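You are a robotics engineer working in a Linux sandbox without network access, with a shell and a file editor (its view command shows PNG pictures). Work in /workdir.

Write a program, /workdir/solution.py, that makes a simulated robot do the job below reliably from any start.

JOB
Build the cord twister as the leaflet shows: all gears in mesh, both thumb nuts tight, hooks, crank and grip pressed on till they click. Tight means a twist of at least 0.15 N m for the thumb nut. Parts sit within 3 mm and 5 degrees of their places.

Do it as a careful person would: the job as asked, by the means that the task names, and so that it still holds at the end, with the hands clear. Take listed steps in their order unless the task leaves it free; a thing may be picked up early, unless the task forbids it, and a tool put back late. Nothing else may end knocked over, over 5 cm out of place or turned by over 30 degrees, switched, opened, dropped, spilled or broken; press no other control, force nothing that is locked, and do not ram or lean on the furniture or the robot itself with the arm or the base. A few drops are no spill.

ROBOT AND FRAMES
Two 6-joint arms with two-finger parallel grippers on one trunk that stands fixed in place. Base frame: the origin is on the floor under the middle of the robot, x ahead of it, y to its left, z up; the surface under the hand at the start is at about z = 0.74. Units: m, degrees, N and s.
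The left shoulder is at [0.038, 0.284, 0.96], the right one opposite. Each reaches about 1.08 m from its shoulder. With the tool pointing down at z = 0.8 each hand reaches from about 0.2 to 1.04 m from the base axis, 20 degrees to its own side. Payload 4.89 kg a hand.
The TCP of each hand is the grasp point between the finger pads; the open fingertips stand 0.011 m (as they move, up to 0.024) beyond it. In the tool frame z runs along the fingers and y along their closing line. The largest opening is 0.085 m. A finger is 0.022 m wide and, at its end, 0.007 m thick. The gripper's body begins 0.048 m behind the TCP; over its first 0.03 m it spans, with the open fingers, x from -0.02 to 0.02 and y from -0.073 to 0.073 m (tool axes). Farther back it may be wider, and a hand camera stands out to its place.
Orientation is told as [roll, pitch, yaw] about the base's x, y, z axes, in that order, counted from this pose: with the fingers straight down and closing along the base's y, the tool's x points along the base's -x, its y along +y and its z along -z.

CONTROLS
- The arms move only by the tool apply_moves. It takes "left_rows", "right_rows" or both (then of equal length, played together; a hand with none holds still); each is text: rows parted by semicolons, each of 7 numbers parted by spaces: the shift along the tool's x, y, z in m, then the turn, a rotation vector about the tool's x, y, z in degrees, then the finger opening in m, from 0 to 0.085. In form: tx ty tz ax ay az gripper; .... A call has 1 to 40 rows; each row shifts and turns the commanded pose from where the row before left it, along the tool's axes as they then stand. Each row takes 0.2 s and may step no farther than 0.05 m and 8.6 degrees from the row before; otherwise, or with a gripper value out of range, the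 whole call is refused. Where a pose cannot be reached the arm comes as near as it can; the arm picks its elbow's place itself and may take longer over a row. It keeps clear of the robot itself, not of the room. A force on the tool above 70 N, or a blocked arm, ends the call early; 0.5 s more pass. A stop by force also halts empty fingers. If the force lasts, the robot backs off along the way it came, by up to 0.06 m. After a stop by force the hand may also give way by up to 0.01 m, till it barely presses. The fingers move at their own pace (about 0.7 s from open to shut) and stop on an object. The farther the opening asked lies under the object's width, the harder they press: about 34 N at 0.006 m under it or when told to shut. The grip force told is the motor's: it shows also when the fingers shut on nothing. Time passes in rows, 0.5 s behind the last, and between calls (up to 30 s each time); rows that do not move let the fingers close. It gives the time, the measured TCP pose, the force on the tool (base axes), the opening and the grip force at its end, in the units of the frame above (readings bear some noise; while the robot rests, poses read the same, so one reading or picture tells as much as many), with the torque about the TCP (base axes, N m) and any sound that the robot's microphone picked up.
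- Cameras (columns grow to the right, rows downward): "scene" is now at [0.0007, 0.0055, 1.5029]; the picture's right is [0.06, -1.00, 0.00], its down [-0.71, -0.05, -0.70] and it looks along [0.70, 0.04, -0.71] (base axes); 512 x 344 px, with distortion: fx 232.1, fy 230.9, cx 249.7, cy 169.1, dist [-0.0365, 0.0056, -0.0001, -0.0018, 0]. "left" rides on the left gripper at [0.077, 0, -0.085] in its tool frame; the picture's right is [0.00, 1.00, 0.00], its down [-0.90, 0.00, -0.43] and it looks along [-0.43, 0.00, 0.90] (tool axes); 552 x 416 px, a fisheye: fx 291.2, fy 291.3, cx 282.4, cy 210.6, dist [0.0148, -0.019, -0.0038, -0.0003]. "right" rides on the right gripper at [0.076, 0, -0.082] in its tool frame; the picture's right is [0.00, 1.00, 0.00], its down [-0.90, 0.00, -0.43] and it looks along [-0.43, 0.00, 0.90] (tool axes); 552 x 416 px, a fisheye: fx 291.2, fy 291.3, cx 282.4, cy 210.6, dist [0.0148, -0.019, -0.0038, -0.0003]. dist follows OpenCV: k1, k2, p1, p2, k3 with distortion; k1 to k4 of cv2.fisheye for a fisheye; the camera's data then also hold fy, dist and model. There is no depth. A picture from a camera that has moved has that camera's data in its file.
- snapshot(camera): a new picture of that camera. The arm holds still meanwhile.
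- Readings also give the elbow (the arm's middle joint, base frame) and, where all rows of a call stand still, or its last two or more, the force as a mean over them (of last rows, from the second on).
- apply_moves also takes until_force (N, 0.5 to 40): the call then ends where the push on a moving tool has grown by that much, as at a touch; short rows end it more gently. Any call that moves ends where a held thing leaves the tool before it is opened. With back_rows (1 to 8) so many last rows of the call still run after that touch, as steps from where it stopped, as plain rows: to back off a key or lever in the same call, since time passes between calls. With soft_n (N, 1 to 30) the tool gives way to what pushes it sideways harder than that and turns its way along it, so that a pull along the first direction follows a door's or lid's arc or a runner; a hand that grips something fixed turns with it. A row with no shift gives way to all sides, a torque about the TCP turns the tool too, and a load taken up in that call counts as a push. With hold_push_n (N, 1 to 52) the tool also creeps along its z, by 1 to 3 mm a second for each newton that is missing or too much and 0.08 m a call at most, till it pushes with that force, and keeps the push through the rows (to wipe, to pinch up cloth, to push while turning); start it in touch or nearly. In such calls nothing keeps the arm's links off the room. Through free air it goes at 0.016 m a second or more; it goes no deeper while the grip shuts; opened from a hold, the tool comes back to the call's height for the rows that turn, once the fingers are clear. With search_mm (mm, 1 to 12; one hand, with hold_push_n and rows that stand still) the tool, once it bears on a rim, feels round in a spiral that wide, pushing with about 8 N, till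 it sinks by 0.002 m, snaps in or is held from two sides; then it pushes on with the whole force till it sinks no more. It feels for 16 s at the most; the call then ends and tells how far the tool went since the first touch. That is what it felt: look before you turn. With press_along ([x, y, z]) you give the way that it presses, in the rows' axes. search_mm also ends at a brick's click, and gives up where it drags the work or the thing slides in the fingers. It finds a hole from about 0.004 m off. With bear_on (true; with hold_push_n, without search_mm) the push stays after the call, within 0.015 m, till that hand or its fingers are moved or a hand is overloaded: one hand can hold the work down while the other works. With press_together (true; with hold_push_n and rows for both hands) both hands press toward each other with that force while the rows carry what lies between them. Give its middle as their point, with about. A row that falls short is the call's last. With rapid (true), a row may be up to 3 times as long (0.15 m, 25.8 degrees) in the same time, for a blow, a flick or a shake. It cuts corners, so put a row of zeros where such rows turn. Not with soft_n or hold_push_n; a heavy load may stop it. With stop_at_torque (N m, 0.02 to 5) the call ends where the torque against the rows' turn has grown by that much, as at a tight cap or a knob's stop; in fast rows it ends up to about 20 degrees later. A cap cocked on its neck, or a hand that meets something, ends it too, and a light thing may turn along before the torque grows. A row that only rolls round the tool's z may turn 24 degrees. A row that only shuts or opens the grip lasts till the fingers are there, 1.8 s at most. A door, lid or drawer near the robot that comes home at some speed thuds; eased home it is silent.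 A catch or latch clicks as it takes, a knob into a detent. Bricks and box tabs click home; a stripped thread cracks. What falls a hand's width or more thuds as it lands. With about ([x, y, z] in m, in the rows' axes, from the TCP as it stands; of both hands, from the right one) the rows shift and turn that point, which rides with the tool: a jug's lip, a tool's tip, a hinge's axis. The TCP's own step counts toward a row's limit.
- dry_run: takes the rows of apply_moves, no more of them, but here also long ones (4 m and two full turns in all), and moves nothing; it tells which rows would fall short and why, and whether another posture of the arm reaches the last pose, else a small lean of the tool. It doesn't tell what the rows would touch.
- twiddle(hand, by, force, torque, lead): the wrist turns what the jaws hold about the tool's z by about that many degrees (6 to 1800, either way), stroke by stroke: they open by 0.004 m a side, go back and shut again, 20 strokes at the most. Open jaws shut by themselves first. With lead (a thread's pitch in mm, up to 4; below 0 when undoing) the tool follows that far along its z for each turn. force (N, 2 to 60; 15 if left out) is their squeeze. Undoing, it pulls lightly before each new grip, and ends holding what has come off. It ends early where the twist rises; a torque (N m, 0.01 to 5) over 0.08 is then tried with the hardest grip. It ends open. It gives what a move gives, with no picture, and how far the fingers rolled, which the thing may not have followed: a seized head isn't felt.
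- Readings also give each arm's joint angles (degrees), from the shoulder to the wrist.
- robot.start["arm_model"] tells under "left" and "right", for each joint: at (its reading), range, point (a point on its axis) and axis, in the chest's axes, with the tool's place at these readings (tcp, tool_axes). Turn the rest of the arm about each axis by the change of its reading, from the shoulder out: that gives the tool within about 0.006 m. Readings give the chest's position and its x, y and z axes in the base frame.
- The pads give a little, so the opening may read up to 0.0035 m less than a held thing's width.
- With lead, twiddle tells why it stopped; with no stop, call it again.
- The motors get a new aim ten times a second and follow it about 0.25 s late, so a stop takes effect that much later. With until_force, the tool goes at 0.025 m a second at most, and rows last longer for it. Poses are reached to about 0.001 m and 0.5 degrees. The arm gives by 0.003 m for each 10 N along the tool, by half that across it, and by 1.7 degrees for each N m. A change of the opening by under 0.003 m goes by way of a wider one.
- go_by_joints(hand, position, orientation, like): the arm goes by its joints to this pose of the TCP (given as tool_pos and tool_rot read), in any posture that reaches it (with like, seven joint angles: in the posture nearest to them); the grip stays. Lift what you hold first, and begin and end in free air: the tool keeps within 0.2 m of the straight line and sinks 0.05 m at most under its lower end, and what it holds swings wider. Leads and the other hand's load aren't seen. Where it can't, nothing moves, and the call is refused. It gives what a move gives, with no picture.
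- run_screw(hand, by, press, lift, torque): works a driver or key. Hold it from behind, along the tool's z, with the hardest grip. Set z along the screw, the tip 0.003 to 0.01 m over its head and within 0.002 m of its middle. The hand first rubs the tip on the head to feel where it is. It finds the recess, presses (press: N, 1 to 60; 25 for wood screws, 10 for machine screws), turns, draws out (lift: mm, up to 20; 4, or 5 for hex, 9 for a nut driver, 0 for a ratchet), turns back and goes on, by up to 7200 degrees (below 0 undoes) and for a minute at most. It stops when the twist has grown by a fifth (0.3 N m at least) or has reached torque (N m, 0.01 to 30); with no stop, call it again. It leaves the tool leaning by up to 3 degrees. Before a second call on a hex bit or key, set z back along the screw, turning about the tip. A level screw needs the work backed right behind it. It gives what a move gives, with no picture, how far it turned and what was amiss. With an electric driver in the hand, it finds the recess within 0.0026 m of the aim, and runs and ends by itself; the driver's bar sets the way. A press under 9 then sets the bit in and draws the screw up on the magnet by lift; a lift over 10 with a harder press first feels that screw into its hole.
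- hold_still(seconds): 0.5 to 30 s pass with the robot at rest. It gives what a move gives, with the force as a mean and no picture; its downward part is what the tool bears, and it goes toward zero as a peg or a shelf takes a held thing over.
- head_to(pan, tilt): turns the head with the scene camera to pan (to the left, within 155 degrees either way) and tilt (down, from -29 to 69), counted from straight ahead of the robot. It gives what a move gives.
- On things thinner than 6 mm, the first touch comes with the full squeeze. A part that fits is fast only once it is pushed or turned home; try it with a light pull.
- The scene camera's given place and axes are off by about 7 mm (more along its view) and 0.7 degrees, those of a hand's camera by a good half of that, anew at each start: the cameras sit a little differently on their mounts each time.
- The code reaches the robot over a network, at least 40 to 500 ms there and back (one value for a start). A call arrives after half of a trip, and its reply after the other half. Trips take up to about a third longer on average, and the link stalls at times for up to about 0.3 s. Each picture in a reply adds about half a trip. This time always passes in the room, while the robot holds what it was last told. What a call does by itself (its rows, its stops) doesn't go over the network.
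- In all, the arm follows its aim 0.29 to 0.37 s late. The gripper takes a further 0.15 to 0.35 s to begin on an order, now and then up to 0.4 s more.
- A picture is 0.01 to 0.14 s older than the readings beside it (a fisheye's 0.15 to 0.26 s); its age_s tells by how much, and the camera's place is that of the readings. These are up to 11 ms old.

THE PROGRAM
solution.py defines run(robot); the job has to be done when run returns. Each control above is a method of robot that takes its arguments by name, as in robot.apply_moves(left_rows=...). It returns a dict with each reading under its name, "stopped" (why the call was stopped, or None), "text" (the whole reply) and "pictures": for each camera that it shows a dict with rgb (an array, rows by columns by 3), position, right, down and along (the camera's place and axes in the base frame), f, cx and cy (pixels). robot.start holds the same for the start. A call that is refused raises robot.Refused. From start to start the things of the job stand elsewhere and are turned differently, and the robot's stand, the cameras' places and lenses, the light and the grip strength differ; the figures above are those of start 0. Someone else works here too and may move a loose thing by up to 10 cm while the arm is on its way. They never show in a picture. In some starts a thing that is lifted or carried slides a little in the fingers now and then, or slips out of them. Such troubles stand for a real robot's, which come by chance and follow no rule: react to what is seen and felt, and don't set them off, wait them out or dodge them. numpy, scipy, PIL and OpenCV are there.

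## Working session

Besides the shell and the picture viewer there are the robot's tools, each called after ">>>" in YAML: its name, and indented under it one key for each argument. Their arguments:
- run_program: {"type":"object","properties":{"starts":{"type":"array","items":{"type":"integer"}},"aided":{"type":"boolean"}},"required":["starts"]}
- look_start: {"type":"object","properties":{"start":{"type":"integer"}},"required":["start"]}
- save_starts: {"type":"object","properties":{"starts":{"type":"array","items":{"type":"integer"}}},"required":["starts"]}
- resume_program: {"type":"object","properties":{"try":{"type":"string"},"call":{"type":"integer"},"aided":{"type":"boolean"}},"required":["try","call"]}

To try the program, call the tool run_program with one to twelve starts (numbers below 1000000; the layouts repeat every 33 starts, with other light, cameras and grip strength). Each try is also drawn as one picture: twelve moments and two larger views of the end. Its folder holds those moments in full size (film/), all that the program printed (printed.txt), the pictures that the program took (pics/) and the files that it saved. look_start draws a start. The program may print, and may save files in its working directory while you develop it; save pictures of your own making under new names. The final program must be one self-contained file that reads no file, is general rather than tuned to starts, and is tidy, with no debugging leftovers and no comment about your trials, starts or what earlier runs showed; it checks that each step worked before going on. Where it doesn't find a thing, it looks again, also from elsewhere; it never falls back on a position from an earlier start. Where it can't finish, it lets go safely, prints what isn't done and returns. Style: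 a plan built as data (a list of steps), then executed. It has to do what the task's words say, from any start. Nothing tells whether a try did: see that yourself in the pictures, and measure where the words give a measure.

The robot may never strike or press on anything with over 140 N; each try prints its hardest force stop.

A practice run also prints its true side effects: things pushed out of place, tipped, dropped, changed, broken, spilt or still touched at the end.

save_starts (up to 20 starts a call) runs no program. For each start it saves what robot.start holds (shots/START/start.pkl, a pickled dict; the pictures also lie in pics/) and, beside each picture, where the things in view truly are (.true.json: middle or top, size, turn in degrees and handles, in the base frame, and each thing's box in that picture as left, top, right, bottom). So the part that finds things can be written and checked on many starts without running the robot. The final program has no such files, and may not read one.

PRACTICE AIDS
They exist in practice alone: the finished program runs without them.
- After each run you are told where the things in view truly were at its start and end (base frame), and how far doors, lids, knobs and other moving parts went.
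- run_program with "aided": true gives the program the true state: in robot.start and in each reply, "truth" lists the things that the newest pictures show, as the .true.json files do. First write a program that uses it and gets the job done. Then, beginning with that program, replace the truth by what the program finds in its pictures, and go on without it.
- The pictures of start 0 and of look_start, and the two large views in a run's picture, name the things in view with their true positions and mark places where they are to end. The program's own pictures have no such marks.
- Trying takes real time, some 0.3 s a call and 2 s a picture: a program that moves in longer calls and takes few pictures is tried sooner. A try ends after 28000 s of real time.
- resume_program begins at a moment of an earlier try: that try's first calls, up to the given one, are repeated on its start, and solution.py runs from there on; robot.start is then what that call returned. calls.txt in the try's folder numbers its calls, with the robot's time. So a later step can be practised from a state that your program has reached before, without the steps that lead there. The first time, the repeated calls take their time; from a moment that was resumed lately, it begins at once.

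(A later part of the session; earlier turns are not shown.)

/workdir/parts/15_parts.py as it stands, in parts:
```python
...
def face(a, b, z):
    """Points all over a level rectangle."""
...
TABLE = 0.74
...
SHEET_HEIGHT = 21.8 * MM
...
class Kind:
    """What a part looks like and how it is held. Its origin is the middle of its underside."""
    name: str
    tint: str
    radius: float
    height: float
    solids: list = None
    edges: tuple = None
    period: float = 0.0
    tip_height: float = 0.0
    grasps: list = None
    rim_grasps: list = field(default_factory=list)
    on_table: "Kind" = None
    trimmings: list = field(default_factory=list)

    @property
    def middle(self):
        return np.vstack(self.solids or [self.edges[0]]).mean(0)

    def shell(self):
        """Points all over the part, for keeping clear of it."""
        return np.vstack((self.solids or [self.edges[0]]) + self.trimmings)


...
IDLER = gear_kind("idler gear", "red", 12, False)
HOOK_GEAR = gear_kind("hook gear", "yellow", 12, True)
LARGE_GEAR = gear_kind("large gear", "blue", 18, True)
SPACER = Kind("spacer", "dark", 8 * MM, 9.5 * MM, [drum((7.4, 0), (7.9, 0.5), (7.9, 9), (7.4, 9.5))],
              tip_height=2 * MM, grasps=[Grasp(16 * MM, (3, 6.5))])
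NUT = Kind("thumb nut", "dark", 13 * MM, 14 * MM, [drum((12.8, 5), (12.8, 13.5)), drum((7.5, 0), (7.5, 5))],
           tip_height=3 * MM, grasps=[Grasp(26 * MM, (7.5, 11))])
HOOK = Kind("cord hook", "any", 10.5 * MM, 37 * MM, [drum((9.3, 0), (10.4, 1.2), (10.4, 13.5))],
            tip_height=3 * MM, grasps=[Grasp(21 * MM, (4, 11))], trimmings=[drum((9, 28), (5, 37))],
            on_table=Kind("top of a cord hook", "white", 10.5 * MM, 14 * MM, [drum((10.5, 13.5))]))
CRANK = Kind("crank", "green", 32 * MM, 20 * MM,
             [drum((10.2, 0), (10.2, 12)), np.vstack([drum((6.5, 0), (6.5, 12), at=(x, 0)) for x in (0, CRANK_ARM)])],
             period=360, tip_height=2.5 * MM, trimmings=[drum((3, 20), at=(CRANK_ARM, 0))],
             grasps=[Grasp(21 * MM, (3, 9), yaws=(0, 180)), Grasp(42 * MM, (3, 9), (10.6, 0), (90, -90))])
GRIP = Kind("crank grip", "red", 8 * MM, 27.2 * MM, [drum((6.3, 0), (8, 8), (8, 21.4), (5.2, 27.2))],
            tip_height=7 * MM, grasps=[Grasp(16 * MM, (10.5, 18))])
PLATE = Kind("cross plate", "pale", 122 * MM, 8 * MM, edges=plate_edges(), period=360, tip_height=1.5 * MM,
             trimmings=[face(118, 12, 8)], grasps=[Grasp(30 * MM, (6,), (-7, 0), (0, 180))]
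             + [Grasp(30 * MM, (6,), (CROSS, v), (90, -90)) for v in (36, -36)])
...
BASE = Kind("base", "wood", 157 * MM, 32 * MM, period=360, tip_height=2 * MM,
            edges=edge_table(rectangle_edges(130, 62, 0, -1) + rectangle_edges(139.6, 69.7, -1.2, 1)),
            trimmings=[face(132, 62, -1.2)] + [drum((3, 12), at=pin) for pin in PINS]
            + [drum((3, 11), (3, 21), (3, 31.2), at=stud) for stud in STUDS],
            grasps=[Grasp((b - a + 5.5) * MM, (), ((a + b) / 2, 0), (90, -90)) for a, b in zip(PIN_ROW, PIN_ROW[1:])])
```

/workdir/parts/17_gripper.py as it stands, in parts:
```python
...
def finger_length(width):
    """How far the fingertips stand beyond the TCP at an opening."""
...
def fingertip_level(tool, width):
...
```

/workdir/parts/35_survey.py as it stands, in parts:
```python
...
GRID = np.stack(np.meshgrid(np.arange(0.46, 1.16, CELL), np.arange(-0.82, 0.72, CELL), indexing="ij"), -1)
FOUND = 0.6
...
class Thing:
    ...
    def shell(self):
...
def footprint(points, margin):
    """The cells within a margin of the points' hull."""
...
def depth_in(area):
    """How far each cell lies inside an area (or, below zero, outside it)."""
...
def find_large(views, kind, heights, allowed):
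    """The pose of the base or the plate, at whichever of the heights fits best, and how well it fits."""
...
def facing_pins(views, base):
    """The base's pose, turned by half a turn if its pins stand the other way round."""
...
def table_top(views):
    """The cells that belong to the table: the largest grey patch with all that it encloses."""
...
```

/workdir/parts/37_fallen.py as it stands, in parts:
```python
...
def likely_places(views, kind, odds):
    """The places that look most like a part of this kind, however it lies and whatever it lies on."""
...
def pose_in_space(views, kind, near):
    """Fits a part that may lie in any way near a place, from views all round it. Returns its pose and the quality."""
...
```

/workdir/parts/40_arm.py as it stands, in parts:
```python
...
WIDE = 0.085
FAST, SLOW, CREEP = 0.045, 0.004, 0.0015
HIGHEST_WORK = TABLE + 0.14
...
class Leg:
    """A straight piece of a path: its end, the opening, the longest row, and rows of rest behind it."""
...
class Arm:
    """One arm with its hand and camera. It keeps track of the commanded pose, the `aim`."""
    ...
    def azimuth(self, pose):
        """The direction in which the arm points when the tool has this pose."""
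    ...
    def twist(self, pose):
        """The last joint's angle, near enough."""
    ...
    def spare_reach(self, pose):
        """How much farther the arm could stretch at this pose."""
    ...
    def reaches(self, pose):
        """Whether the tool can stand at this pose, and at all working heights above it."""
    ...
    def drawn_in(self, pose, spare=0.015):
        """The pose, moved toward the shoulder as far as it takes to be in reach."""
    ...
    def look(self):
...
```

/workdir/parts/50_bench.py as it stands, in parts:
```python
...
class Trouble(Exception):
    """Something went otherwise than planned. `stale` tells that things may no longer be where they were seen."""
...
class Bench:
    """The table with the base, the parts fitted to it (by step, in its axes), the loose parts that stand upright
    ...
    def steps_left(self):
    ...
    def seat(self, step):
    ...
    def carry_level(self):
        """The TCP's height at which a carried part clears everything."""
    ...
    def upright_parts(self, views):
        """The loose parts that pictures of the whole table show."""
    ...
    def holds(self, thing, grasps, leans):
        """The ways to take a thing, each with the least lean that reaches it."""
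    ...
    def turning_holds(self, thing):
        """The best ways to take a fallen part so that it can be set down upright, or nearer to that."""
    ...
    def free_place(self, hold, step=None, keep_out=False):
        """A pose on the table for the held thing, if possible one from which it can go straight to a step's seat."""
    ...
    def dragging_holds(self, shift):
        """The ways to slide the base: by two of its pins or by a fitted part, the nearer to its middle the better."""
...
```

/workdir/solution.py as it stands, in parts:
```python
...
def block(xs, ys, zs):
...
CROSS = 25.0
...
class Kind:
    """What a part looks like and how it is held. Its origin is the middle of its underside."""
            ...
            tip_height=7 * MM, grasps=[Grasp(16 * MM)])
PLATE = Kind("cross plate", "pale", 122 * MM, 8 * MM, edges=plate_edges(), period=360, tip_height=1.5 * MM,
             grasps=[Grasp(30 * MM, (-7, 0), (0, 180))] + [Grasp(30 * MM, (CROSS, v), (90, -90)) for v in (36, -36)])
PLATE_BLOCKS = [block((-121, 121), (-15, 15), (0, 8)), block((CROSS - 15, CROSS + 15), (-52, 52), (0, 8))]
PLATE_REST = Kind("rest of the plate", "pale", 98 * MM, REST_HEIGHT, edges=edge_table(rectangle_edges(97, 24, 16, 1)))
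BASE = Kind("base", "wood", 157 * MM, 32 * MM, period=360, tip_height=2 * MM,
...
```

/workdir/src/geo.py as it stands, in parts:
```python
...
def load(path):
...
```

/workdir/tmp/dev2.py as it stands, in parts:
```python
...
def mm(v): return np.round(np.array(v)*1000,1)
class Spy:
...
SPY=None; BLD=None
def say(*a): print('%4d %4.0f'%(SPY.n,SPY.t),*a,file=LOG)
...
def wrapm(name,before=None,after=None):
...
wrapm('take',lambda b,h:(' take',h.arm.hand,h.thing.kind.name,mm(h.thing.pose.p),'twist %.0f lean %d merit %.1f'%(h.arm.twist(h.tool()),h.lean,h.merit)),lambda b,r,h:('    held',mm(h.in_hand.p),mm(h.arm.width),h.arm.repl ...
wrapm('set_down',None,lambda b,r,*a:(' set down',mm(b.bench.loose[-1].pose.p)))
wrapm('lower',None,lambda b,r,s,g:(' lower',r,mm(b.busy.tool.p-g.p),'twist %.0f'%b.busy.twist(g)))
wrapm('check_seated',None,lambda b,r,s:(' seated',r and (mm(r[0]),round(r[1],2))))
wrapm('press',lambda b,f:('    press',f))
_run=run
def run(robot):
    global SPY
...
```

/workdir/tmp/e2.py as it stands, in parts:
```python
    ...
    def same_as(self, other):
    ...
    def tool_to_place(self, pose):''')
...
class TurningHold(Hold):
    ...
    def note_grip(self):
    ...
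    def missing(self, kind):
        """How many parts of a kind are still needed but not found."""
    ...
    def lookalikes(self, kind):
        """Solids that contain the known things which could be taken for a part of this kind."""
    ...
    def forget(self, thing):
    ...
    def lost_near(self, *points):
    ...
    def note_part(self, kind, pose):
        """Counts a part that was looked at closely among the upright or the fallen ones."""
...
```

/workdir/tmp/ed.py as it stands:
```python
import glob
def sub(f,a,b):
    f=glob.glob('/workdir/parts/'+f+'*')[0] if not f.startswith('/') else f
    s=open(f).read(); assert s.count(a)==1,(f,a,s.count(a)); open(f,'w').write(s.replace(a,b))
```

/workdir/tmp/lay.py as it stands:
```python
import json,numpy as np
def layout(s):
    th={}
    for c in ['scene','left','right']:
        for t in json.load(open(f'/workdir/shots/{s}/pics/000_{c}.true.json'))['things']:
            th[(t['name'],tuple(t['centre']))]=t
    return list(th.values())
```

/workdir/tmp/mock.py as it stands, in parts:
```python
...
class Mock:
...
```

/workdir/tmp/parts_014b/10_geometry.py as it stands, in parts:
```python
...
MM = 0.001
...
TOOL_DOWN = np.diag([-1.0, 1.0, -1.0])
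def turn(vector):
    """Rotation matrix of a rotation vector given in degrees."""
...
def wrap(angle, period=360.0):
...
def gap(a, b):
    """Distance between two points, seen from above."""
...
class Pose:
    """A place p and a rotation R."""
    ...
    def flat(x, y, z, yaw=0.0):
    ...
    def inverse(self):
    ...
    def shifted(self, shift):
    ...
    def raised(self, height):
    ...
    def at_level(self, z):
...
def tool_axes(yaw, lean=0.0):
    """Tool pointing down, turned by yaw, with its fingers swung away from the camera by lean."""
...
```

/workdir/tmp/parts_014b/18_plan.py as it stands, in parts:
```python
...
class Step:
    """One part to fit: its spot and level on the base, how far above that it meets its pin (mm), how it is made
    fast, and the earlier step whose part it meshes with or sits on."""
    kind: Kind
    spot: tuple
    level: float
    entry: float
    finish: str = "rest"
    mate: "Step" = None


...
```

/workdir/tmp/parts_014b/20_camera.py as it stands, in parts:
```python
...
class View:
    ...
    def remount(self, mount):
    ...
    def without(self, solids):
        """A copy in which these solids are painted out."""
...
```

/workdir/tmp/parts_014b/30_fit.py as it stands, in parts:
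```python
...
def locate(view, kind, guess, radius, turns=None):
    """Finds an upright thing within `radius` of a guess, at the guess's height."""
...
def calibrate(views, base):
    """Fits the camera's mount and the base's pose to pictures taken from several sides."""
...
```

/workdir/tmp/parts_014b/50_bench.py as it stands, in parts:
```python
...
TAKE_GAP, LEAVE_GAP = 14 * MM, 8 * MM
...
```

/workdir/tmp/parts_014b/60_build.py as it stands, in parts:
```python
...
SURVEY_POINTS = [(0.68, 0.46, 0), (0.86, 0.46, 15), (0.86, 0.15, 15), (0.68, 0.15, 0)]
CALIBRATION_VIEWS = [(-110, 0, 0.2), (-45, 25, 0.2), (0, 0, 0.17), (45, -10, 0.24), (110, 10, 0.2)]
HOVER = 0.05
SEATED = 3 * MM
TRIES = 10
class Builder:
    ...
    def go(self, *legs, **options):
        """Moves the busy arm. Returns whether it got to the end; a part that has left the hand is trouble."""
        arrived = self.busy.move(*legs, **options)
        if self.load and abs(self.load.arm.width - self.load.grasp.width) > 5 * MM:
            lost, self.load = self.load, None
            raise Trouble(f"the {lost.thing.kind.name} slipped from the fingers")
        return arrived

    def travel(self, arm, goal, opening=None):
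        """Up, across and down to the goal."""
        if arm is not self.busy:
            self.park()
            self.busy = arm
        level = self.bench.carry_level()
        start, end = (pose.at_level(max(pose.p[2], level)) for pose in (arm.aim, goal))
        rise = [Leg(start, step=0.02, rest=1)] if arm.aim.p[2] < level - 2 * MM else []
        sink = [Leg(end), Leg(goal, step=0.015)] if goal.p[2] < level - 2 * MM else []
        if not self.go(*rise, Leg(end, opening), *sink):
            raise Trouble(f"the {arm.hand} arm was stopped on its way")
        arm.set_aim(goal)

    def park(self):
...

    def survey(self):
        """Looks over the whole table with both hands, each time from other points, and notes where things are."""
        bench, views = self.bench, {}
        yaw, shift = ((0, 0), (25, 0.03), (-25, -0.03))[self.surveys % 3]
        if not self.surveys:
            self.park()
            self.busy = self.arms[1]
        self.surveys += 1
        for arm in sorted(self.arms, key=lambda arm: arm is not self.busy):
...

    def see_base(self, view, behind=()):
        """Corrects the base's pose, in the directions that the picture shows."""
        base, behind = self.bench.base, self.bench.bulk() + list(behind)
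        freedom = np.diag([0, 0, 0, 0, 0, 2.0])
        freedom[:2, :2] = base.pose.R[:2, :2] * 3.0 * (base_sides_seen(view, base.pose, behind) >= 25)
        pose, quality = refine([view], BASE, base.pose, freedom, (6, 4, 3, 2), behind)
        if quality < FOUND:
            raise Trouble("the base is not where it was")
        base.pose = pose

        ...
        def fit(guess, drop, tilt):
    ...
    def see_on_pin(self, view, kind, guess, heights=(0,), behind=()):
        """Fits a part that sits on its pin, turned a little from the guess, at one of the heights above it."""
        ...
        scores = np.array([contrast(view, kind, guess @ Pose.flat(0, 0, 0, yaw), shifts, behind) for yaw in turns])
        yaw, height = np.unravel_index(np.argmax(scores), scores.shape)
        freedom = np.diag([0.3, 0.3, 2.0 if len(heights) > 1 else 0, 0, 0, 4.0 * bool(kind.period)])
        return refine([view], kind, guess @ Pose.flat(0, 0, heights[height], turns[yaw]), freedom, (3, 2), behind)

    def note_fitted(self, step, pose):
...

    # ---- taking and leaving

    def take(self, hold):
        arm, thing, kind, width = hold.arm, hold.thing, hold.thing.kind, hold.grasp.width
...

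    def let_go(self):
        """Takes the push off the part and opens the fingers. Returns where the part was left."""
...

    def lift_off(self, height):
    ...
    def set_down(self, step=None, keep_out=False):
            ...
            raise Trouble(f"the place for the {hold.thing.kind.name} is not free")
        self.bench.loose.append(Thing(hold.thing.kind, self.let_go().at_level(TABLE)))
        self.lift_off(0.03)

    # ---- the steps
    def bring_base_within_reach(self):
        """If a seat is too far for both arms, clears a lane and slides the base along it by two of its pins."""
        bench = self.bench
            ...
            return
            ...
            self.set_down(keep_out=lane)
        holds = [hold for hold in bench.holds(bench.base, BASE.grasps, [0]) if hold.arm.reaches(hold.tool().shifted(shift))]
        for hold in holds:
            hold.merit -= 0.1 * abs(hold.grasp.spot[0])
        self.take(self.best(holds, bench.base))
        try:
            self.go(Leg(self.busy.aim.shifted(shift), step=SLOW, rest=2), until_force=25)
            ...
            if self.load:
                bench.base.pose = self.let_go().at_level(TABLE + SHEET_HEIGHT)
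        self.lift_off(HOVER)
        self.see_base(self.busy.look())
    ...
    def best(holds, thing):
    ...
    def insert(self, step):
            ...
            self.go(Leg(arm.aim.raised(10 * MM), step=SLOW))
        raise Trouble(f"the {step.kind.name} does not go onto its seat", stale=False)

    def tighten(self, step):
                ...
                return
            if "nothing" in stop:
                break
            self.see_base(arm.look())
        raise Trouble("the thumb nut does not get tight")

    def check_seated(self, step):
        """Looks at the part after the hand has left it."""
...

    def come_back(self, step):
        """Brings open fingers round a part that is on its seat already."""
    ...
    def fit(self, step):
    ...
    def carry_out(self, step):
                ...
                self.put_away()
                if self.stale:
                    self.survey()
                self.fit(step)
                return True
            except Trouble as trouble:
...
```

```bash
cd /workdir/tmp; cat > e3.py <<'EOF'
from ed import sub
sub('60','''HOVER = 0.05
''','''CLOSE_VIEWS = [(-120, 14, 0.2), (-40, 14, 0.2), (40, 14, 0.2), (120, 14, 0.2)]
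HOVER = 0.05
''')
sub('60','''            lost, self.load = self.load, None
''','''            lost, self.load = self.load, None
            self.bench.lost_near(lost.thing.pose.p, lost.arm.tool.p)
''')
sub('60','''        level = self.bench.carry_level()
''','''        level = self.bench.carry_level() + 0.03 * bool(self.load and self.load.turning)
''')
a=open('/workdir/parts/60_build.py').read()
i=a.index('    def survey(self):'); j=a.index('    def see_base(')
a=a[:i]+'''    def arms_in_turn(self):
        return sorted(self.arms, key=lambda arm: arm is not self.busy)

    def look_from(self, arm, poses):
        """A picture from each of the poses, or from as near to it as the arm gets at a safe height."""
        views = []
        for pose in poses:
            pose = arm.drawn_in(pose.at_level(max(pose.p[2], self.bench.carry_level())))
            if views:
                self.go(Leg(pose, rest=2))
            else:
                self.travel(arm, pose, None if self.load and self.load.arm is arm else WIDE)
            views.append(arm.look())
        return views

    def look_round(self, arm, point, stations):
        """Pictures of a point from several sides. Each station is the tool's twist, its lean and the distance."""
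        poses = []
        for yaw, lean, distance in stations:
            axes = tool_axes(arm.azimuth(Pose(point, TOOL_DOWN)) + yaw, lean)
            poses.append(Pose(point - axes @ (arm.mount.p + distance * np.array([-0.25, 0, 0.968])), axes))
        return self.look_from(arm, poses)

    def survey(self):
        """Looks over the whole table with both hands, each time from other points, and notes where things are."""
        bench, views, first = self.bench, {}, not self.calibrated
        yaw, shift = ((0, 0), (25, 0.03), (-25, -0.03))[self.surveys % 3]
        if not self.surveys:
            self.park()
            self.busy = self.arms[1]
        self.surveys += 1
        for arm in self.arms_in_turn():
            views[arm] = self.look_from(arm, [Pose((x + shift, arm.side * y - 0.04, TABLE + 0.26),
                                                   tool_axes(arm.side * yaw, lean)) for x, y, lean in SURVEY_POINTS])
        every = [view for arm in views for view in views[arm]]
        pose, quality = find_large(every, BASE, [TABLE + SHEET_HEIGHT], footprint(GRID[table_top(every)], 0))
        if quality < 0.4:
            raise Trouble("the base is not seen")
        if first:
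            pose = self.calibrate_cameras(pose)
            for arm in views:
                for view in views[arm]:
                    view.remount(arm.mount)
        else:
            pose = min(pose, pose @ Pose.flat(0, 0, 0, 180), key=lambda p: abs(wrap(p.yaw - bench.base.pose.yaw)))
        bench.base = Thing(BASE, pose)
        top = table_top(every)
        bench.table = top | footprint(bench.base.shell(), 0.02) & footprint(GRID[top], 0)
        parts = bench.upright_parts(every)
        bench.loose = [part for part in parts if first or any(part.same_as(known) for known in bench.loose)]
        bench.fallen = []
        if not self.load:
            for kind in dict.fromkeys(step.kind for step in bench.steps_left()):
                self.search(kind, [part for part in parts if part.kind is kind and part not in bench.loose], every)
            self.stale = False

    def calibrate_cameras(self, base):
        """Finds how each camera sits on its hand, from pictures of the base. Returns the base's pose."""
        every = []
        for arm in self.arms_in_turn():
            views = self.look_round(arm, base.p, CALIBRATION_VIEWS)
            mount, base, quality = calibrate(views, base)
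            if quality < FOUND:
                raise Trouble("the pictures of the base do not agree")
            arm.mount = mount
            every += views
        self.calibrated = True
        return facing_pins(every, base)

    def search(self, kind, newcomers, views):
        """Looks closely at the parts that have turned up in new places, then for those still missing."""
        bench = self.bench
        unsure = [part for part in newcomers if not self.inspect(kind, part.pose)]
        if bench.missing(kind):
            views = [view.without(bench.lookalikes(kind)) for view in views]
            for place in likely_places(views, kind, bench.odds * (depth_in(bench.table) > -6 * MM)):
                if bench.missing(kind):
                    self.inspect(kind, place)
        bench.loose += unsure[:bench.missing(kind)]

    def inspect(self, kind, near):
        """Finds out from all sides whether a part of this kind is near a place, and how it lies."""
        bench, swing = self.bench, 20 * (self.surveys % 3 - 1)
        arm = min(self.arms, key=lambda arm: gap(arm.shoulder, near.p) - 0.05 * (arm is self.busy))
        views = self.look_round(arm, near.p, [(yaw + swing, lean, distance) for yaw, lean, distance in CLOSE_VIEWS])
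        pose, quality = pose_in_space([view.without(bench.lookalikes(kind)) for view in views], kind, near)
        bench.odds[footprint(near.p[None], 0.025)] *= 0.5
        if quality > FOUND:
            bench.note_part(kind, pose)
        return quality > FOUND

'''+a[j:]
i=a.index('    def take(self, hold):'); j=a.index('    def let_go(')
a=a[:i]+'''    def sight(self, hold):
        """Corrects the place of the thing that the hand hovers over."""
        thing, kind = hold.thing, hold.thing.kind
        pose, quality = locate(hold.arm.look(), kind.on_table or kind, thing.pose, 10 * MM, None if kind.solids else [0])
        if quality < FOUND:
            raise Trouble(f"the {kind.name} is not where it was")
        moved, thing.pose = gap(pose.p, thing.pose.p), pose
        if moved > 6 * MM or hold.arm.spare_reach(hold.tool().at_level(HIGHEST_WORK)) < 0:
            raise Trouble(f"the {kind.name} has shifted", stale=False)

    def close_on(self, hold):
        arm, name, width = hold.arm, hold.thing.kind.name, hold.grasp.width
        clear = hold.thing.top() + 4 * MM - fingertip_level(hold.tool(), width)
        self.travel(arm, hold.tool().raised(max(clear, HOVER - hold.thing.kind.tip_height)), width + TAKE_GAP)
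        if not hold.turning:
            self.sight(hold)
        tool = hold.tool()
        self.go(Leg(tool.raised(clear), step=0.01), until_force=6 if hold.turning else None)
        if not self.go(Leg(tool, step=SLOW, rest=1), until_force=6) and arm.tool.p[2] > tool.p[2] + 2 * MM:
            raise Trouble(f"the fingers met something over the {name}")
        self.go(Leg(arm.aim, 0.0, rest=2))
        if abs(arm.width - width) > 3.5 * MM:
            self.go(Leg(arm.aim, width + TAKE_GAP, rest=2))
            raise Trouble(f"the fingers did not close on the {name}")

    def take(self, hold):
        try:
            self.close_on(hold)
        except Trouble as trouble:
            if trouble.stale:
                self.bench.forget(hold.thing)
                self.bench.lost_near(hold.thing.pose.p)
            raise
        hold.note_grip()
        self.bench.forget(hold.thing)
        self.load = hold

'''+a[j:]
open('/workdir/parts/60_build.py','w').write(a)
sub('60','''        self.bench.loose.append(Thing(hold.thing.kind, self.let_go().at_level(TABLE)))
        self.lift_off(0.03)
''','''        part = Thing(hold.thing.kind, self.let_go().at_level(TABLE))
        self.lift_off(0.03)
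        if not hold.turning:
            self.bench.loose.append(part)
        elif not self.inspect(part.kind, part.pose):
            self.bench.lost_near(part.pose.p)
            raise Trouble(f"the {part.kind.name} did not stay where it was set down")

    def stand_up_fallen(self):
        """Takes the fallen parts and sets them down again, till they stand upright on the table."""
        for _ in range(8):
            if not self.bench.fallen:
                return
            part = self.bench.fallen[0]
            self.take(self.best(self.bench.turning_holds(part), part))
            self.set_down()
        raise Trouble("a fallen part does not stay upright")
''')
sub('60','''slides the base along it by two of its pins."""''','''slides the base along it."""''')
sub('60','''        holds = [hold for hold in bench.holds(bench.base, BASE.grasps, [0]) if hold.arm.reaches(hold.tool().shifted(shift))]
        for hold in holds:
            hold.merit -= 0.1 * abs(hold.grasp.spot[0])
        self.take(self.best(holds, bench.base))
''','''        hold = self.best(bench.dragging_holds(shift), bench.base)
        self.take(hold)
''')
sub('60','''                bench.base.pose = self.let_go().at_level(TABLE + SHEET_HEIGHT)
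''','''                bench.base.pose = bench.base.pose.shifted((self.let_go().p - hold.thing.pose.p) * (1, 1, 0))
''')
sub('60','''            raise Trouble(f"the {step.kind.name} does not go onto its seat", stale=False)
'''[4:],'''        raise Trouble(f"the {step.kind.name} does not go onto its seat")
''')
sub('60','''            if "nothing" in stop:
                break
''','''            if "nothing" in stop:
                self.note_unfitted(step)
                break
''')
sub('60','''    # ---- taking and leaving
''','''    def note_unfitted(self, step):
        self.bench.lost_near(self.bench.seat(step).p)
        del self.bench.fitted[step]

    # ---- taking and leaving
''')
a=open('/workdir/parts/60_build.py').read()
i=a.index('    def check_seated('); j=a.index('    def come_back(')
a=a[:i]+'''    def looks_seated(self, step, view):
        heights = [0.0] if step.kind is PLATE else np.arange(-2, step.entry + 2, 1.0) * MM
        pose, quality = self.see_on_pin(view, step.kind, self.bench.place(step), heights)
        seated = quality > 0.5 and pose.p[2] < self.bench.seat(step).p[2] + SEATED
        if seated:
            self.note_fitted(step, pose)
        return seated

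    def check_seated(self, step):
        """Looks at the part after the hand has left it, in doubt from all sides. A click is proof enough."""
        view = self.busy.look()
        self.see_base(view)
        if self.looks_seated(step, view) or step.finish == "click":
            return
        if not any(self.looks_seated(step, view) for view in self.look_round(self.busy, self.bench.seat(step).p, CLOSE_VIEWS)):
            if step.finish == "rest":
                self.note_unfitted(step)
            raise Trouble(f"the {step.kind.name} does not sit on its seat")

'''+a[j:]
open('/workdir/parts/60_build.py','w').write(a)
sub('60','''                if self.stale:
                    self.survey()
                self.fit(step)''','''                if self.stale:
                    self.survey()
                self.stand_up_fallen()
                self.fit(step)''')
EOF
python3 e3.py; grep -n "come_back" -A9 ../parts/60_build.py | head -40
```

```text
399:    def come_back(self, step):
400-        """Brings open fingers round a part that is on its seat already."""
401-        part = Thing(step.kind, self.bench.place(step))
402-        hold = self.best(self.bench.holds(part, step.kind.grasps[:1], [0]), part)
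403-        self.travel(hold.arm, hold.tool().raised(HOVER), hold.grasp.width + LEAVE_GAP)
404-        self.see_base(hold.arm.look())
405-        part.pose = self.bench.place(step)
406-        self.go(Leg(hold.tool().raised(3 * MM), step=SLOW), until_force=6)
407-
408-    def fit(self, step):
--
410:            self.come_back(step)
411-        else:
412-            self.bring_base_within_reach()
413-            self.fetch(step)
414-            self.insert(step)
415-            self.note_fitted(step, self.let_go())
416-        if step.finish == "screw":
417-            self.tighten(step)
418-        self.lift_off(0.045)
419-        self.check_seated(step)
```

```bash
cd /workdir/tmp; cat > e4.py <<'EOF'
from ed import sub
sub('60','''        bench.fallen = []
        if not self.load:
            for kind in dict.fromkeys(step.kind for step in bench.steps_left()):
                self.search(kind, [part for part in parts if part.kind is kind and part not in bench.loose], every)
''','''        bench.fallen = [part for part in parts if part not in bench.loose]
        if not self.load:
            for kind in dict.fromkeys(step.kind for step in bench.steps_left()):
                self.search(kind, every)
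''')
sub('60','''    def search(self, kind, newcomers, views):
        """Looks closely at the parts that have turned up in new places, then for those still missing."""
        bench = self.bench
        unsure = [part for part in newcomers if not self.inspect(kind, part.pose)]
''','''    def search(self, kind, views):
        """Looks closely at the parts that have turned up in new places, then for those still missing."""
        bench, unsure = self.bench, []
        for part in [part for part in bench.fallen if part.kind is kind]:
            bench.forget(part)
            if not self.inspect(kind, part.pose):
                unsure.append(part)
''')
sub('60','''        self.go(Leg(tool.raised(clear), step=0.01), until_force=6 if hold.turning else None)
''','')
sub('60','''                self.bench.lost_near(hold.thing.pose.p)
            raise
''','''            raise
''')
sub('60','''        if quality < FOUND:
            raise Trouble(f"the {kind.name} is not where it was")
''','''        if quality < FOUND:
            self.bench.lost_near(thing.pose.p)
            raise Trouble(f"the {kind.name} is not where it was")
''')
sub('50','''    and those that have fallen. `odds`''','''    and those that may have fallen. `odds`''')
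EOF
python3 e4.py; (OMP_NUM_THREADS=1 python3 mock.py 0 1 2 > m0.txt 2>&1 &  OMP_NUM_THREADS=1 EV="[mover(HOOK_GEAR),slipper(NUT,1)]" python3 mock.py 3 4 > m1.txt 2>&1; wait); cat m0.txt m1.txt
```

```text
The cord twister is built.
== 0: on 17 picks 18 shots 91 calls 372 sim 1055 base moved [0. 0.] cpu 54 []
The cord twister is built.
== 1: on 17 picks 20 shots 94 calls 393 sim 1112 base moved [-0.02 -0.  ] cpu 59 []
The cord twister is built.
== 2: on 17 picks 20 shots 94 calls 397 sim 1107 base moved [-0.09 -0.  ] cpu 58 ['call 53: hands near']
hook gear: the hook gear is not where it was
thumb nut: the thumb nut slipped from the fingers
The cord twister is built.
== 3: on 17 picks 24 shots 123 calls 501 sim 1321 base moved [-0.04  0.  ] cpu 114 []
hook gear: the hook gear is not where it was
thumb nut: the thumb nut slipped from the fingers
The cord twister is built.
== 4: on 17 picks 23 shots 122 calls 494 sim 1290 base moved [-0.02 -0.  ] cpu 109 []
```

```bash
cd /workdir/tmp; cat > th.py <<'EOF'
import sys; argv=sys.argv; sys.argv=['x']; __name__='t'
exec(open('/workdir/tmp/mock.py').read())
m=Mock(0); arms=[Arm(m,'left'),Arm(m,'right')]; b=Bench(arms); b.base=m.base; b.rest=m.rest
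b.table=(GRID[...,0]>.6)&(GRID[...,0]<1.1)&(np.abs(GRID[...,1]+.05)<.6)
print('base',m.base.pose.p,m.base.pose.yaw,'rest',m.rest.pose.p,'link',arms[0].wrist_link)
def lying(K,xy,way,tilt,spin=0,z=TABLE):
    R=turn((0,0,way))@turn((0,tilt,0))@turn((0,0,spin)); p=Pose((*xy,0),R); return Thing(K,p.raised(z-p(K.shell())[:,2].min()))
for K,tilt,spin in ((HOOK,90,0),(GRIP,92,0),(SPACER,90,0),(NUT,180,0),(NUT,90,0),(NUT,47,0),(HOOK_GEAR,129,0),(LARGE_GEAR,141,0),(IDLER,180,0),(IDLER,130,0),(HOOK_GEAR,90,0),(CRANK,167,180),(CRANK,90,90),(PLATE,8,0),(PLATE,10,90),(HOOK,0,0)):
    for xy,way in (((.75,-.4),0),((.75,-.4),180),((.92,-.35),0),((.92,-.35),100)):
        t=lying(K,xy,way,tilt,spin); b.fallen=[t]; t0=time.time()
        h=max(b.turning_holds(t),key=lambda h:h.merit,default=None)
        if not h: print(K.name,tilt,xy,way,'NONE'); continue
        t1=time.time(); b.fallen=[]; pose=b.free_place(h); tool=h.tool_to_place(pose); end=tool@h.tool().inverse()@t.pose
        pad=h.tool().inverse()(t.pose((0,0,np.mean(h.grasp.band)*MM)))/MM
        print(f'{K.name:10} {tilt:3} {xy} {way:3} {h.arm.hand[0]} w {h.grasp.width/MM:.0f} lean {h.lean:3} tw {h.arm.twist(h.tool()):4.0f} -> {180-tool.tilt:3.0f} tw {h.arm.twist(tool):4.0f} end tilt {end.tilt:3.0f} drop {(end(K.shell())[:,2].min()-TABLE)/MM:4.1f} tip {(fingertip_level(h.tool(),h.grasp.width)-TABLE)/MM:4.1f} band mid x {pad[0]:4.1f} d {finger_length(h.grasp.width)/MM-pad[2]:4.1f} merit {h.merit:5.1f} at {pose.p[:2]} t {t1-t0:.1f} {time.time()-t1:.1f}')
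EOF
OMP_NUM_THREADS=1 python3 th.py
```

```text
Traceback (most recent call last):
  File "/workdir/tmp/th.py", line 2, in <module>
    exec(open('/workdir/tmp/mock.py').read())
    ~~~~^^^^^^^^^^^^^^^^^^^^^^^^^^^^^^^^^^^^^
  File "<string>", line 2, in <module>
  File "<string>", line 3, in <module>
  File "parts", line 180, in <module>
AttributeError: 'NoneType' object has no attribute '__dict__'. Did you mean: '__dir__'?
```

```bash
cd /workdir/tmp; sed -i 's/on_table: "Kind" = None/on_table: object = None/; s/mate: "Step" = None/mate: object = None/' ../parts/*.py; grep -n ': "' ../parts/*.py | grep "= None"; OMP_NUM_THREADS=1 python3 th.py
```

```text
base [ 0.778 -0.05   0.762] -90.0 rest [0.912 0.259 0.74 ] link 0.10002333000000001
cord hook   90 (0.75, -0.4)   0 r w 21 lean -38 tw    8 ->  38 tw  -13 end tilt  14 drop  1.3 tip  2.2 band mid x -1.2 d  2.8 merit   8.0 at [ 0.68 -0.27] t 0.1 0.1
cord hook   90 (0.75, -0.4) 180 r w 21 lean  38 tw   13 ->  52 tw   -7 end tilt   0 drop  0.2 tip  1.7 band mid x -2.8 d  0.3 merit  10.0 at [ 0.68 -0.27] t 0.1 0.1
cord hook   90 (0.92, -0.35)   0 r w 21 lean   0 tw    4 ->  38 tw  -13 end tilt  52 drop -0.0 tip  5.4 band mid x  7.5 d  5.0 merit   2.2 at [ 0.68 -0.27] t 0.2 0.2
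cord hook   90 (0.92, -0.35) 100 r w 21 lean  38 tw  -87 ->  52 tw   -7 end tilt   0 drop  0.2 tip  1.7 band mid x -2.8 d  0.3 merit   9.5 at [ 0.68 -0.27] t 0.2 0.1
crank grip  92 (0.75, -0.4)   0 r w 16 lean -38 tw    8 ->  38 tw  -14 end tilt  16 drop -0.0 tip  2.0 band mid x -4.5 d  2.8 merit   7.8 at [ 0.68 -0.27] t 0.1 0.1
crank grip  92 (0.75, -0.4) 180 r w 16 lean  38 tw   13 ->  54 tw   -7 end tilt   0 drop  0.0 tip  4.0 band mid x  4.5 d  0.3 merit  10.1 at [ 0.68 -0.27] t 0.1 0.1
crank grip  92 (0.92, -0.35)   0 r w 16 lean   0 tw    4 ->  38 tw  -13 end tilt  54 drop  0.0 tip  3.1 band mid x 11.2 d  5.1 merit   1.0 at [ 0.68 -0.27] t 0.1 0.1
crank grip  92 (0.92, -0.35) 100 r w 16 lean -55 tw   89 ->  37 tw  -13 end tilt   0 drop  0.0 tip  2.4 band mid x -5.2 d  2.0 merit  10.2 at [ 0.68 -0.27] t 0.1 0.1
spacer      90 (0.75, -0.4)   0 r w 16 lean -38 tw    8 ->  38 tw  -14 end tilt  14 drop  4.1 tip  1.6 band mid x -2.6 d  1.4 merit   4.3 at [ 0.68 -0.27] t 0.1 0.1
spacer      90 (0.75, -0.4) 180 r w 16 lean  12 tw   11 ->  55 tw   -7 end tilt  23 drop  0.0 tip  1.6 band mid x -5.8 d  2.9 merit   6.0 at [ 0.68 -0.27] t 0.1 0.1
spacer      90 (0.92, -0.35)   0 r w 16 lean   0 tw    4 ->  38 tw  -13 end tilt  52 drop  0.0 tip  2.9 band mid x  9.2 d  5.0 merit   1.4 at [ 0.68 -0.27] t 0.1 0.1
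spacer      90 (0.92, -0.35) 100 r w 16 lean  12 tw  -80 ->  55 tw   -7 end tilt  23 drop  0.0 tip  1.6 band mid x -5.8 d  2.9 merit   5.6 at [ 0.68 -0.27] t 0.1 0.1
thumb nut  180 (0.75, -0.4)   0 r w 26 lean -55 tw  -39 ->  38 tw  -14 end tilt  87 drop  1.5 tip  1.7 band mid x -8.9 d  1.5 merit  -8.7 at [ 0.68 -0.27] t 0.4 0.1
thumb nut  180 (0.75, -0.4) 180 r w 26 lean -55 tw  -64 ->  38 tw  -14 end tilt  87 drop  1.4 tip  1.7 band mid x -8.9 d  1.5 merit  -8.8 at [ 0.68 -0.27] t 0.3 0.1
thumb nut  180 (0.92, -0.35)   0 r w 26 lean -55 tw   80 ->  38 tw  -14 end tilt  87 drop  1.4 tip  1.7 band mid x -8.9 d  1.5 merit  -8.9 at [ 0.68 -0.27] t 0.3 0.1
thumb nut  180 (0.92, -0.35) 100 r w 26 lean -55 tw   90 ->  38 tw  -14 end tilt  87 drop  1.4 tip  1.7 band mid x -8.9 d  1.5 merit  -9.0 at [ 0.68 -0.27] t 0.4 0.2
thumb nut   90 (0.75, -0.4)   0 r w 26 lean -38 tw    8 ->  38 tw  -13 end tilt  14 drop  0.0 tip  2.1 band mid x  1.4 d  3.9 merit   9.6 at [ 0.68 -0.27] t 0.2 0.1
thumb nut   90 (0.75, -0.4) 180 r w 26 lean  38 tw   13 ->  52 tw   -8 end tilt   0 drop  1.7 tip  2.1 band mid x -1.4 d  3.9 merit  10.7 at [ 0.68 -0.27] t 0.1 0.1
thumb nut   90 (0.92, -0.35)   0 r w 26 lean   0 tw    4 ->  38 tw  -13 end tilt  52 drop -0.0 tip  4.8 band mid x  5.8 d  8.0 merit   3.0 at [ 0.68 -0.27] t 0.2 0.1
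thumb nut   90 (0.92, -0.35) 100 r w 26 lean -47 tw   91 ->  38 tw  -13 end tilt   5 drop  0.1 tip  1.3 band mid x  1.2 d  3.7 merit  10.7 at [ 0.68 -0.27] t 0.2 0.1
thumb nut   47 (0.75, -0.4)   0 r w 26 lean -38 tw    8 ->   9 tw  -11 end tilt   0 drop  0.0 tip  2.7 band mid x  0.3 d  3.3 merit  13.0 at [ 0.68 -0.27] t 0.2 0.1
thumb nut   47 (0.75, -0.4) 180 r w 26 lean   0 tw   10 ->  47 tw   -8 end tilt   0 drop  0.0 tip  8.5 band mid x -5.3 d  3.8 merit  13.0 at [ 0.68 -0.27] t 0.2 0.1
thumb nut   47 (0.92, -0.35)   0 r w 26 lean   0 tw    4 ->  38 tw  -13 end tilt   9 drop -0.0 tip  5.5 band mid x  5.3 d  6.8 merit  11.6 at [ 0.68 -0.27] t 0.2 0.1
thumb nut   47 (0.92, -0.35) 100 r w 26 lean -47 tw   91 ->   0 tw  -10 end tilt   0 drop -0.0 tip  2.9 band mid x -4.0 d  6.3 merit  12.7 at [ 0.68 -0.27] t 0.2 0.1
hook gear  129 (0.75, -0.4)   0 r w 41 lean -38 tw    8 ->  38 tw  -13 end tilt  53 drop  0.0 tip  4.6 band mid x  1.2 d  8.0 merit   1.2 at [ 0.69 -0.28] t 0.4 0.1
hook gear  129 (0.75, -0.4) 180 r w 41 lean  38 tw   13 ->  55 tw   -7 end tilt  36 drop  0.0 tip  4.6 band mid x -1.2 d  8.0 merit   4.3 at [ 0.69 -0.28] t 0.3 0.1
hook gear  129 (0.92, -0.35)   0 r w 41 lean   0 tw    4 ->  38 tw  -13 end tilt  91 drop -0.0 tip  9.7 band mid x  1.0 d  8.8 merit  -5.6 at [ 0.69 -0.28] t 0.4 0.1
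hook gear  129 (0.92, -0.35) 100 r w 41 lean  38 tw  -86 ->  55 tw   -7 end tilt  36 drop  0.0 tip  4.6 band mid x -1.2 d  8.0 merit   3.8 at [ 0.69 -0.28] t 0.3 0.1
large gear 141 (0.75, -0.4)   0 r w 59 lean -47 tw    8 ->  38 tw  -13 end tilt  56 drop  0.0 tip 12.3 band mid x -5.2 d  7.9 merit  -0.3 at [ 0.7  -0.29] t 0.4 0.1
large gear 141 (0.75, -0.4) 180 r w 59 lean  38 tw   12 ->  55 tw   -7 end tilt  48 drop  0.0 tip  9.8 band mid x  1.2 d  7.7 merit   1.9 at [ 0.7  -0.29] t 0.3 0.1
large gear 141 (0.92, -0.35)   0 r w 59 lean   0 tw    4 ->  38 tw  -13 end tilt 103 drop  0.0 tip 12.9 band mid x  0.8 d  9.0 merit  -8.0 at [ 0.7  -0.29] t 0.4 0.1
large gear 141 (0.92, -0.35) 100 r w 59 lean  38 tw  -86 ->  55 tw   -7 end tilt  48 drop  0.0 tip  9.8 band mid x  1.2 d  7.7 merit   1.4 at [ 0.7  -0.29] t 0.3 0.1
idler gear 180 (0.75, -0.4)   0 r w 41 lean -55 tw  -39 ->  38 tw  -13 end tilt  87 drop -0.0 tip  6.6 band mid x -1.0 d  7.3 merit  -6.1 at [ 0.69 -0.28] t 1.9 0.1
idler gear 180 (0.75, -0.4) 180 r w 41 lean  38 tw   12 ->  55 tw   -7 end tilt  87 drop -0.0 tip  7.1 band mid x  0.8 d  7.0 merit  -5.9 at [ 0.69 -0.28] t 1.9 0.1
idler gear 180 (0.92, -0.35)   0 r w 41 lean -55 tw   80 ->  38 tw  -13 end tilt  87 drop -0.0 tip  6.6 band mid x -1.0 d  7.3 merit  -6.3 at [ 0.69 -0.28] t 1.7 0.1
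idler gear 180 (0.92, -0.35) 100 r w 41 lean  38 tw   17 ->  55 tw   -7 end tilt  87 drop -0.0 tip  7.1 band mid x  0.8 d  7.0 merit  -6.0 at [ 0.69 -0.28] t 1.8 0.1
idler gear 130 (0.75, -0.4)   0 r w 41 lean -38 tw    8 ->  38 tw  -13 end tilt  54 drop  0.0 tip  4.3 band mid x  1.2 d  8.0 merit   1.0 at [ 0.69 -0.28] t 0.5 0.1
idler gear 130 (0.75, -0.4) 180 r w 41 lean  38 tw   13 ->  55 tw   -7 end tilt  37 drop  0.0 tip  4.3 band mid x -1.2 d  8.0 merit   4.1 at [ 0.69 -0.28] t 0.4 0.1
idler gear 130 (0.92, -0.35)   0 r w 41 lean   0 tw    4 ->  38 tw  -13 end tilt  92 drop  0.0 tip  9.4 band mid x  1.0 d  8.8 merit  -5.8 at [ 0.69 -0.28] t 0.6 0.1
idler gear 130 (0.92, -0.35) 100 r w 41 lean  38 tw  -86 ->  55 tw   -7 end tilt  37 drop  0.0 tip  4.3 band mid x -1.2 d  8.0 merit   3.6 at [ 0.69 -0.28] t 0.5 0.1
hook gear   90 (0.75, -0.4)   0 r w 41 lean -38 tw    8 ->  38 tw  -13 end tilt  14 drop  1.8 tip  5.1 band mid x  5.0 d  7.2 merit   6.8 at [ 0.69 -0.28] t 0.6 0.1
hook gear   90 (0.75, -0.4) 180 r w 16 lean  38 tw   13 ->  52 tw   -8 end tilt   0 drop -0.0 tip  7.2 band mid x -9.5 d  1.0 merit   8.4 at [ 0.69 -0.28] t 0.6 0.1
hook gear   90 (0.92, -0.35)   0 r w 41 lean   0 tw    4 ->  38 tw  -13 end tilt  52 drop -0.0 tip 12.6 band mid x  1.2 d  8.0 merit   2.2 at [ 0.69 -0.28] t 0.9 0.1
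hook gear   90 (0.92, -0.35) 100 r w 16 lean -55 tw   88 ->  35 tw  -13 end tilt   0 drop  0.0 tip  4.0 band mid x  8.9 d  0.5 merit   8.6 at [ 0.69 -0.28] t 0.7 0.1
crank      167 (0.75, -0.4)   0 r w 21 lean -38 tw    8 ->  38 tw  -22 end tilt  91 drop  0.0 tip  2.9 band mid x -2.3 d  0.6 merit  -7.8 at [ 0.68 -0.27] t 0.2 0.9
crank      167 (0.75, -0.4) 180 r w 21 lean  38 tw   13 ->  55 tw  -12 end tilt  74 drop  0.8 tip  2.9 band mid x  2.3 d  0.6 merit  -5.4 at [ 0.68 -0.27] t 0.3 1.1
crank      167 (0.92, -0.35)   0 r w 42 lean -55 tw  -72 ->  38 tw -119 end tilt  87 drop  1.5 tip  2.2 band mid x -4.4 d  1.9 merit  -9.8 at [ 0.68 -0.27] t 0.3 1.0
crank      167 (0.92, -0.35) 100 r w 21 lean  38 tw  -87 ->  55 tw  -12 end tilt  74 drop  0.8 tip  2.9 band mid x  2.3 d  0.6 merit  -5.8 at [ 0.68 -0.27] t 0.3 0.9
crank       90 (0.75, -0.4)   0 r w 42 lean -38 tw    7 ->  38 tw -119 end tilt  14 drop  0.0 tip  1.5 band mid x  2.4 d  0.7 merit   4.6 at [ 0.68 -0.27] t 0.1 0.9
crank       90 (0.75, -0.4) 180 r w 42 lean  38 tw   14 ->  52 tw  -12 end tilt   0 drop  2.2 tip  1.5 band mid x -2.4 d  0.7 merit   5.4 at [ 0.68 -0.27] t 0.1 1.1
crank       90 (0.92, -0.35)   0 r w 42 lean   0 tw    4 ->  38 tw -118 end tilt  52 drop  0.5 tip  2.2 band mid x  3.0 d  8.0 merit   1.8 at [ 0.68 -0.27] t 0.2 1.0
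crank       90 (0.92, -0.35) 100 r w 42 lean  22 tw  -83 ->  55 tw  -12 end tilt  13 drop  1.8 tip  1.4 band mid x -2.8 d  3.9 merit   4.9 at [ 0.68 -0.27] t 0.2 1.0
cross plate   8 (0.75, -0.4)   0 r w 30 lean  38 tw   13 ->  38 tw  -18 end tilt   8 drop  0.0 tip  7.6 band mid x -0.9 d -0.0 merit  10.8 at [ 0.79 -0.3 ] t 0.2 0.5
cross plate   8 (0.75, -0.4) 180 r w 30 lean  12 tw   10 ->   4 tw   16 end tilt   0 drop  5.7 tip 12.7 band mid x 14.5 d  3.0 merit   7.0 at [ 0.79 -0.3 ] t 0.4 0.5
cross plate   8 (0.92, -0.35)   0 r w 30 lean  38 tw    5 ->  38 tw  -18 end tilt   8 drop  0.0 tip  7.6 band mid x -0.9 d -0.0 merit  10.8 at [ 0.79 -0.3 ] t 0.3 0.5
cross plate   8 (0.92, -0.35) 100 r w 30 lean  38 tw  114 ->  38 tw  -18 end tilt   8 drop  0.0 tip  7.6 band mid x -0.9 d -0.0 merit  10.2 at [ 0.79 -0.3 ] t 0.3 0.5
cross plate  10 (0.75, -0.4)   0 r w 30 lean  38 tw   10 ->  38 tw  121 end tilt  10 drop  0.0 tip  1.4 band mid x -20.1 d -18.8 merit   8.2 at [ 0.79 -0.3 ] t 0.1 0.5
cross plate  10 (0.75, -0.4) 180 r w 30 lean   0 tw  -82 ->   0 tw -164 end tilt  10 drop -2.3 tip  3.3 band mid x -14.5 d  2.5 merit   7.1 at [ 0.79 -0.3 ] t 0.2 0.5
cross plate  10 (0.92, -0.35)   0 r w 30 lean  38 tw    3 ->  38 tw  121 end tilt  10 drop  0.0 tip  1.4 band mid x -20.1 d -18.8 merit   8.3 at [ 0.79 -0.3 ] t 0.2 0.4
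cross plate  10 (0.92, -0.35) 100 r w 30 lean  38 tw  117 ->  38 tw  121 end tilt  10 drop  0.0 tip  1.4 band mid x -20.1 d -18.8 merit   7.6 at [ 0.79 -0.3 ] t 0.2 0.4
cord hook    0 (0.75, -0.4)   0 r w 21 lean   0 tw    9 ->   0 tw  -10 end tilt   0 drop  0.0 tip  6.0 band mid x  4.0 d  1.5 merit  13.3 at [ 0.68 -0.27] t 0.7 0.1
cord hook    0 (0.75, -0.4) 180 r w 21 lean   0 tw    9 ->   0 tw  -10 end tilt   0 drop  0.0 tip  6.0 band mid x  4.0 d  1.5 merit  13.3 at [ 0.68 -0.27] t 0.6 0.1
cord hook    0 (0.92, -0.35)   0 r w 21 lean   0 tw    4 ->   0 tw  -10 end tilt   0 drop  0.0 tip  6.0 band mid x  4.0 d  1.5 merit  13.3 at [ 0.68 -0.27] t 0.5 0.1
cord hook    0 (0.92, -0.35) 100 r w 21 lean   0 tw    4 ->   0 tw  -10 end tilt   0 drop  0.0 tip  6.0 band mid x  4.0 d  1.5 merit  13.3 at [ 0.68 -0.27] t 0.5 0.0
```

```bash
cd /workdir/tmp; python3 - <<'EOF'
from ed import sub
sub('15','''PLATE_BLOCKS = [block((-121, 121), (-15, 15), (0, 8)), block((CROSS - 15, CROSS + 15), (-52, 52), (0, 8))]
''','')
sub('15','''PLATE = Kind(''','''PLATE_BLOCKS = [block((-121, 121), (-15, 15), (0, 8)), block((CROSS - 15, CROSS + 15), (-52, 52), (0, 8))]
PLATE = Kind(''')
sub('15','trimmings=[face(118, 12, 8)], ','trimmings=[face(118, 12, 8), *PLATE_BLOCKS], ')
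D='/workdir/tmp/dev2.py'
sub(D,"wrapm('set_down',None,lambda b,r,*a:(' set down',mm(b.bench.loose[-1].pose.p)))","wrapm('let_go',None,lambda b,r:(' let go',mm(r.p),'lean %.0f twist %.0f'%(180-b.busy.tool.tilt,b.busy.twist(b.busy.tool))))")
sub(D,"wrapm('check_seated',None,lambda b,r,s:(' seated',r and (mm(r[0]),round(r[1],2))))","wrapm('looks_seated',None,lambda b,r,*a:(' seated',r))")
sub(D,"_run=run\n",'''_pis=pose_in_space
def pose_in_space(views,kind,near):
    pose,q=_pis(views,kind,near); mid=pose((0,0,kind.height/2)) if kind is not CRANK else pose((.0106,0,.01))
    t=min((t for t in SPY.truth or [] if t['name']==kind.name),key=lambda t:gap(t['centre'],mid),default=None)
    say('  INSPECT',kind.name,mm(near.p),'-> q %.2f tilt %.0f z %.0f'%(q,pose.tilt,pose(kind.shell())[:,2].min()*1000-740),t and ('TRUE tilt',t['tilt'],'err',mm(mid-t['centre'])))
    return pose,q
wrapm('travel',lambda b,*a:())if 0 else 0
_run=run
''')
EOF
cat > sab.py <<'EOF'

# ---- saboteur
SAB_P=0.45
_getattr=Spy.__getattr__
SAB={'rng':None,'seen':set()}
def sab_getattr(s,name):
    call=_getattr(s,name)
    if name!='apply_moves': return call
    def moves(**k):
        b=BLD
        if SAB['rng'] is None: SAB['rng']=np.random.default_rng(int(abs(s.start['left_tool_pos'][0])*1e4)+SAB_SEED)
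        rng=SAB['rng']; key=next(iter(k)); rows=k[key].split(';')
        if b and b.load and not b.load.turning and b.load.thing.kind is not BASE and len(k)==1 and len(rows)>8 and len(b.done) not in SAB['seen'] and len(b.done)<17:
            SAB['seen'].add(len(b.done))
            if rng.random()<SAB_ODDS.get(b.load.thing.kind.name,SAB_P):
                n=int(rng.integers(4,len(rows)-1)); w=b.load.grasp.width+.012
                rows=rows[:n]+[' '.join(r.split()[:6]+['%.4f'%w]) for r in rows[n:n+3]]
                say('SABOTAGE',b.load.thing.kind.name,'row',n)
                call(**{key:';'.join(rows+['0 0 0 0 0 0 %.4f'%w]*2)})
                rep=call(**{key:'0 0 0 0 0 0 0;0 0 0 0 0 0 0'}); rep['stopped']='the held thing left the tool'
                return rep
        return call(**k)
    return moves
Spy.__getattr__=sab_getattr
SAB_SEED=0
SAB_ODDS={'idler gear':.3,'hook gear':.3,'large gear':.5,'spacer':.3,'cross plate':.8,'thumb nut':.7,'cord hook':.6,'crank':.8,'crank grip':.8}
EOF
cat > mk.sh <<'EOF'
#!/bin/bash
cd /workdir; if [ "$1" = final ]; then cat parts/*.py > solution.py; elif [ "$1" = sab ]; then cat parts/*.py tmp/dev2.py tmp/sab.py > solution.py; else cat parts/*.py tmp/dev2.py > solution.py; fi; python3 -m py_compile solution.py && wc -l solution.py
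EOF
OMP_NUM_THREADS=1 python3 th.py | grep plate; ./mk.sh sab
```

```text
cross plate   8 (0.75, -0.4)   0 r w 30 lean -12 tw    9 ->   4 tw  -13 end tilt   0 drop  0.5 tip 17.4 band mid x -11.0 d  5.5 merit  12.8 at [ 0.79 -0.31] t 0.2 0.1
cross plate   8 (0.75, -0.4) 180 r w 30 lean  12 tw   10 ->   4 tw   17 end tilt   0 drop  0.5 tip 17.4 band mid x 11.0 d  5.5 merit  12.8 at [ 0.79 -0.31] t 0.2 0.1
cross plate   8 (0.92, -0.35)   0 r w 30 lean   0 tw    4 ->   8 tw  -14 end tilt   0 drop  2.0 tip 18.8 band mid x -10.9 d  4.0 merit  12.2 at [ 0.79 -0.31] t 0.2 0.1
cross plate   8 (0.92, -0.35) 100 r w 30 lean  12 tw  -79 ->   4 tw   17 end tilt   0 drop  0.5 tip 17.4 band mid x 11.0 d  5.5 merit  12.4 at [ 0.79 -0.31] t 0.2 0.1
cross plate  10 (0.75, -0.4)   0 r w 30 lean   0 tw  -80 ->   0 tw   17 end tilt  10 drop -8.9 tip  9.9 band mid x 11.0 d  5.0 merit  13.2 at [ 0.79 -0.31] t 0.1 0.1
cross plate  10 (0.75, -0.4) 180 r w 30 lean   0 tw  -81 ->   0 tw  -13 end tilt  10 drop -8.9 tip  9.9 band mid x -11.0 d  5.0 merit  13.2 at [ 0.79 -0.31] t 0.1 0.1
cross plate  10 (0.92, -0.35)   0 r w 30 lean   0 tw  -85 ->   0 tw   17 end tilt  10 drop -8.9 tip  9.9 band mid x 11.0 d  5.0 merit  13.1 at [ 0.79 -0.31] t 0.1 0.1
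cross plate  10 (0.92, -0.35) 100 r w 30 lean   0 tw   14 ->   0 tw   17 end tilt  10 drop -8.9 tip  9.9 band mid x 11.0 d  5.0 merit  13.6 at [ 0.79 -0.31] t 0.1 0.1
1891 solution.py
```

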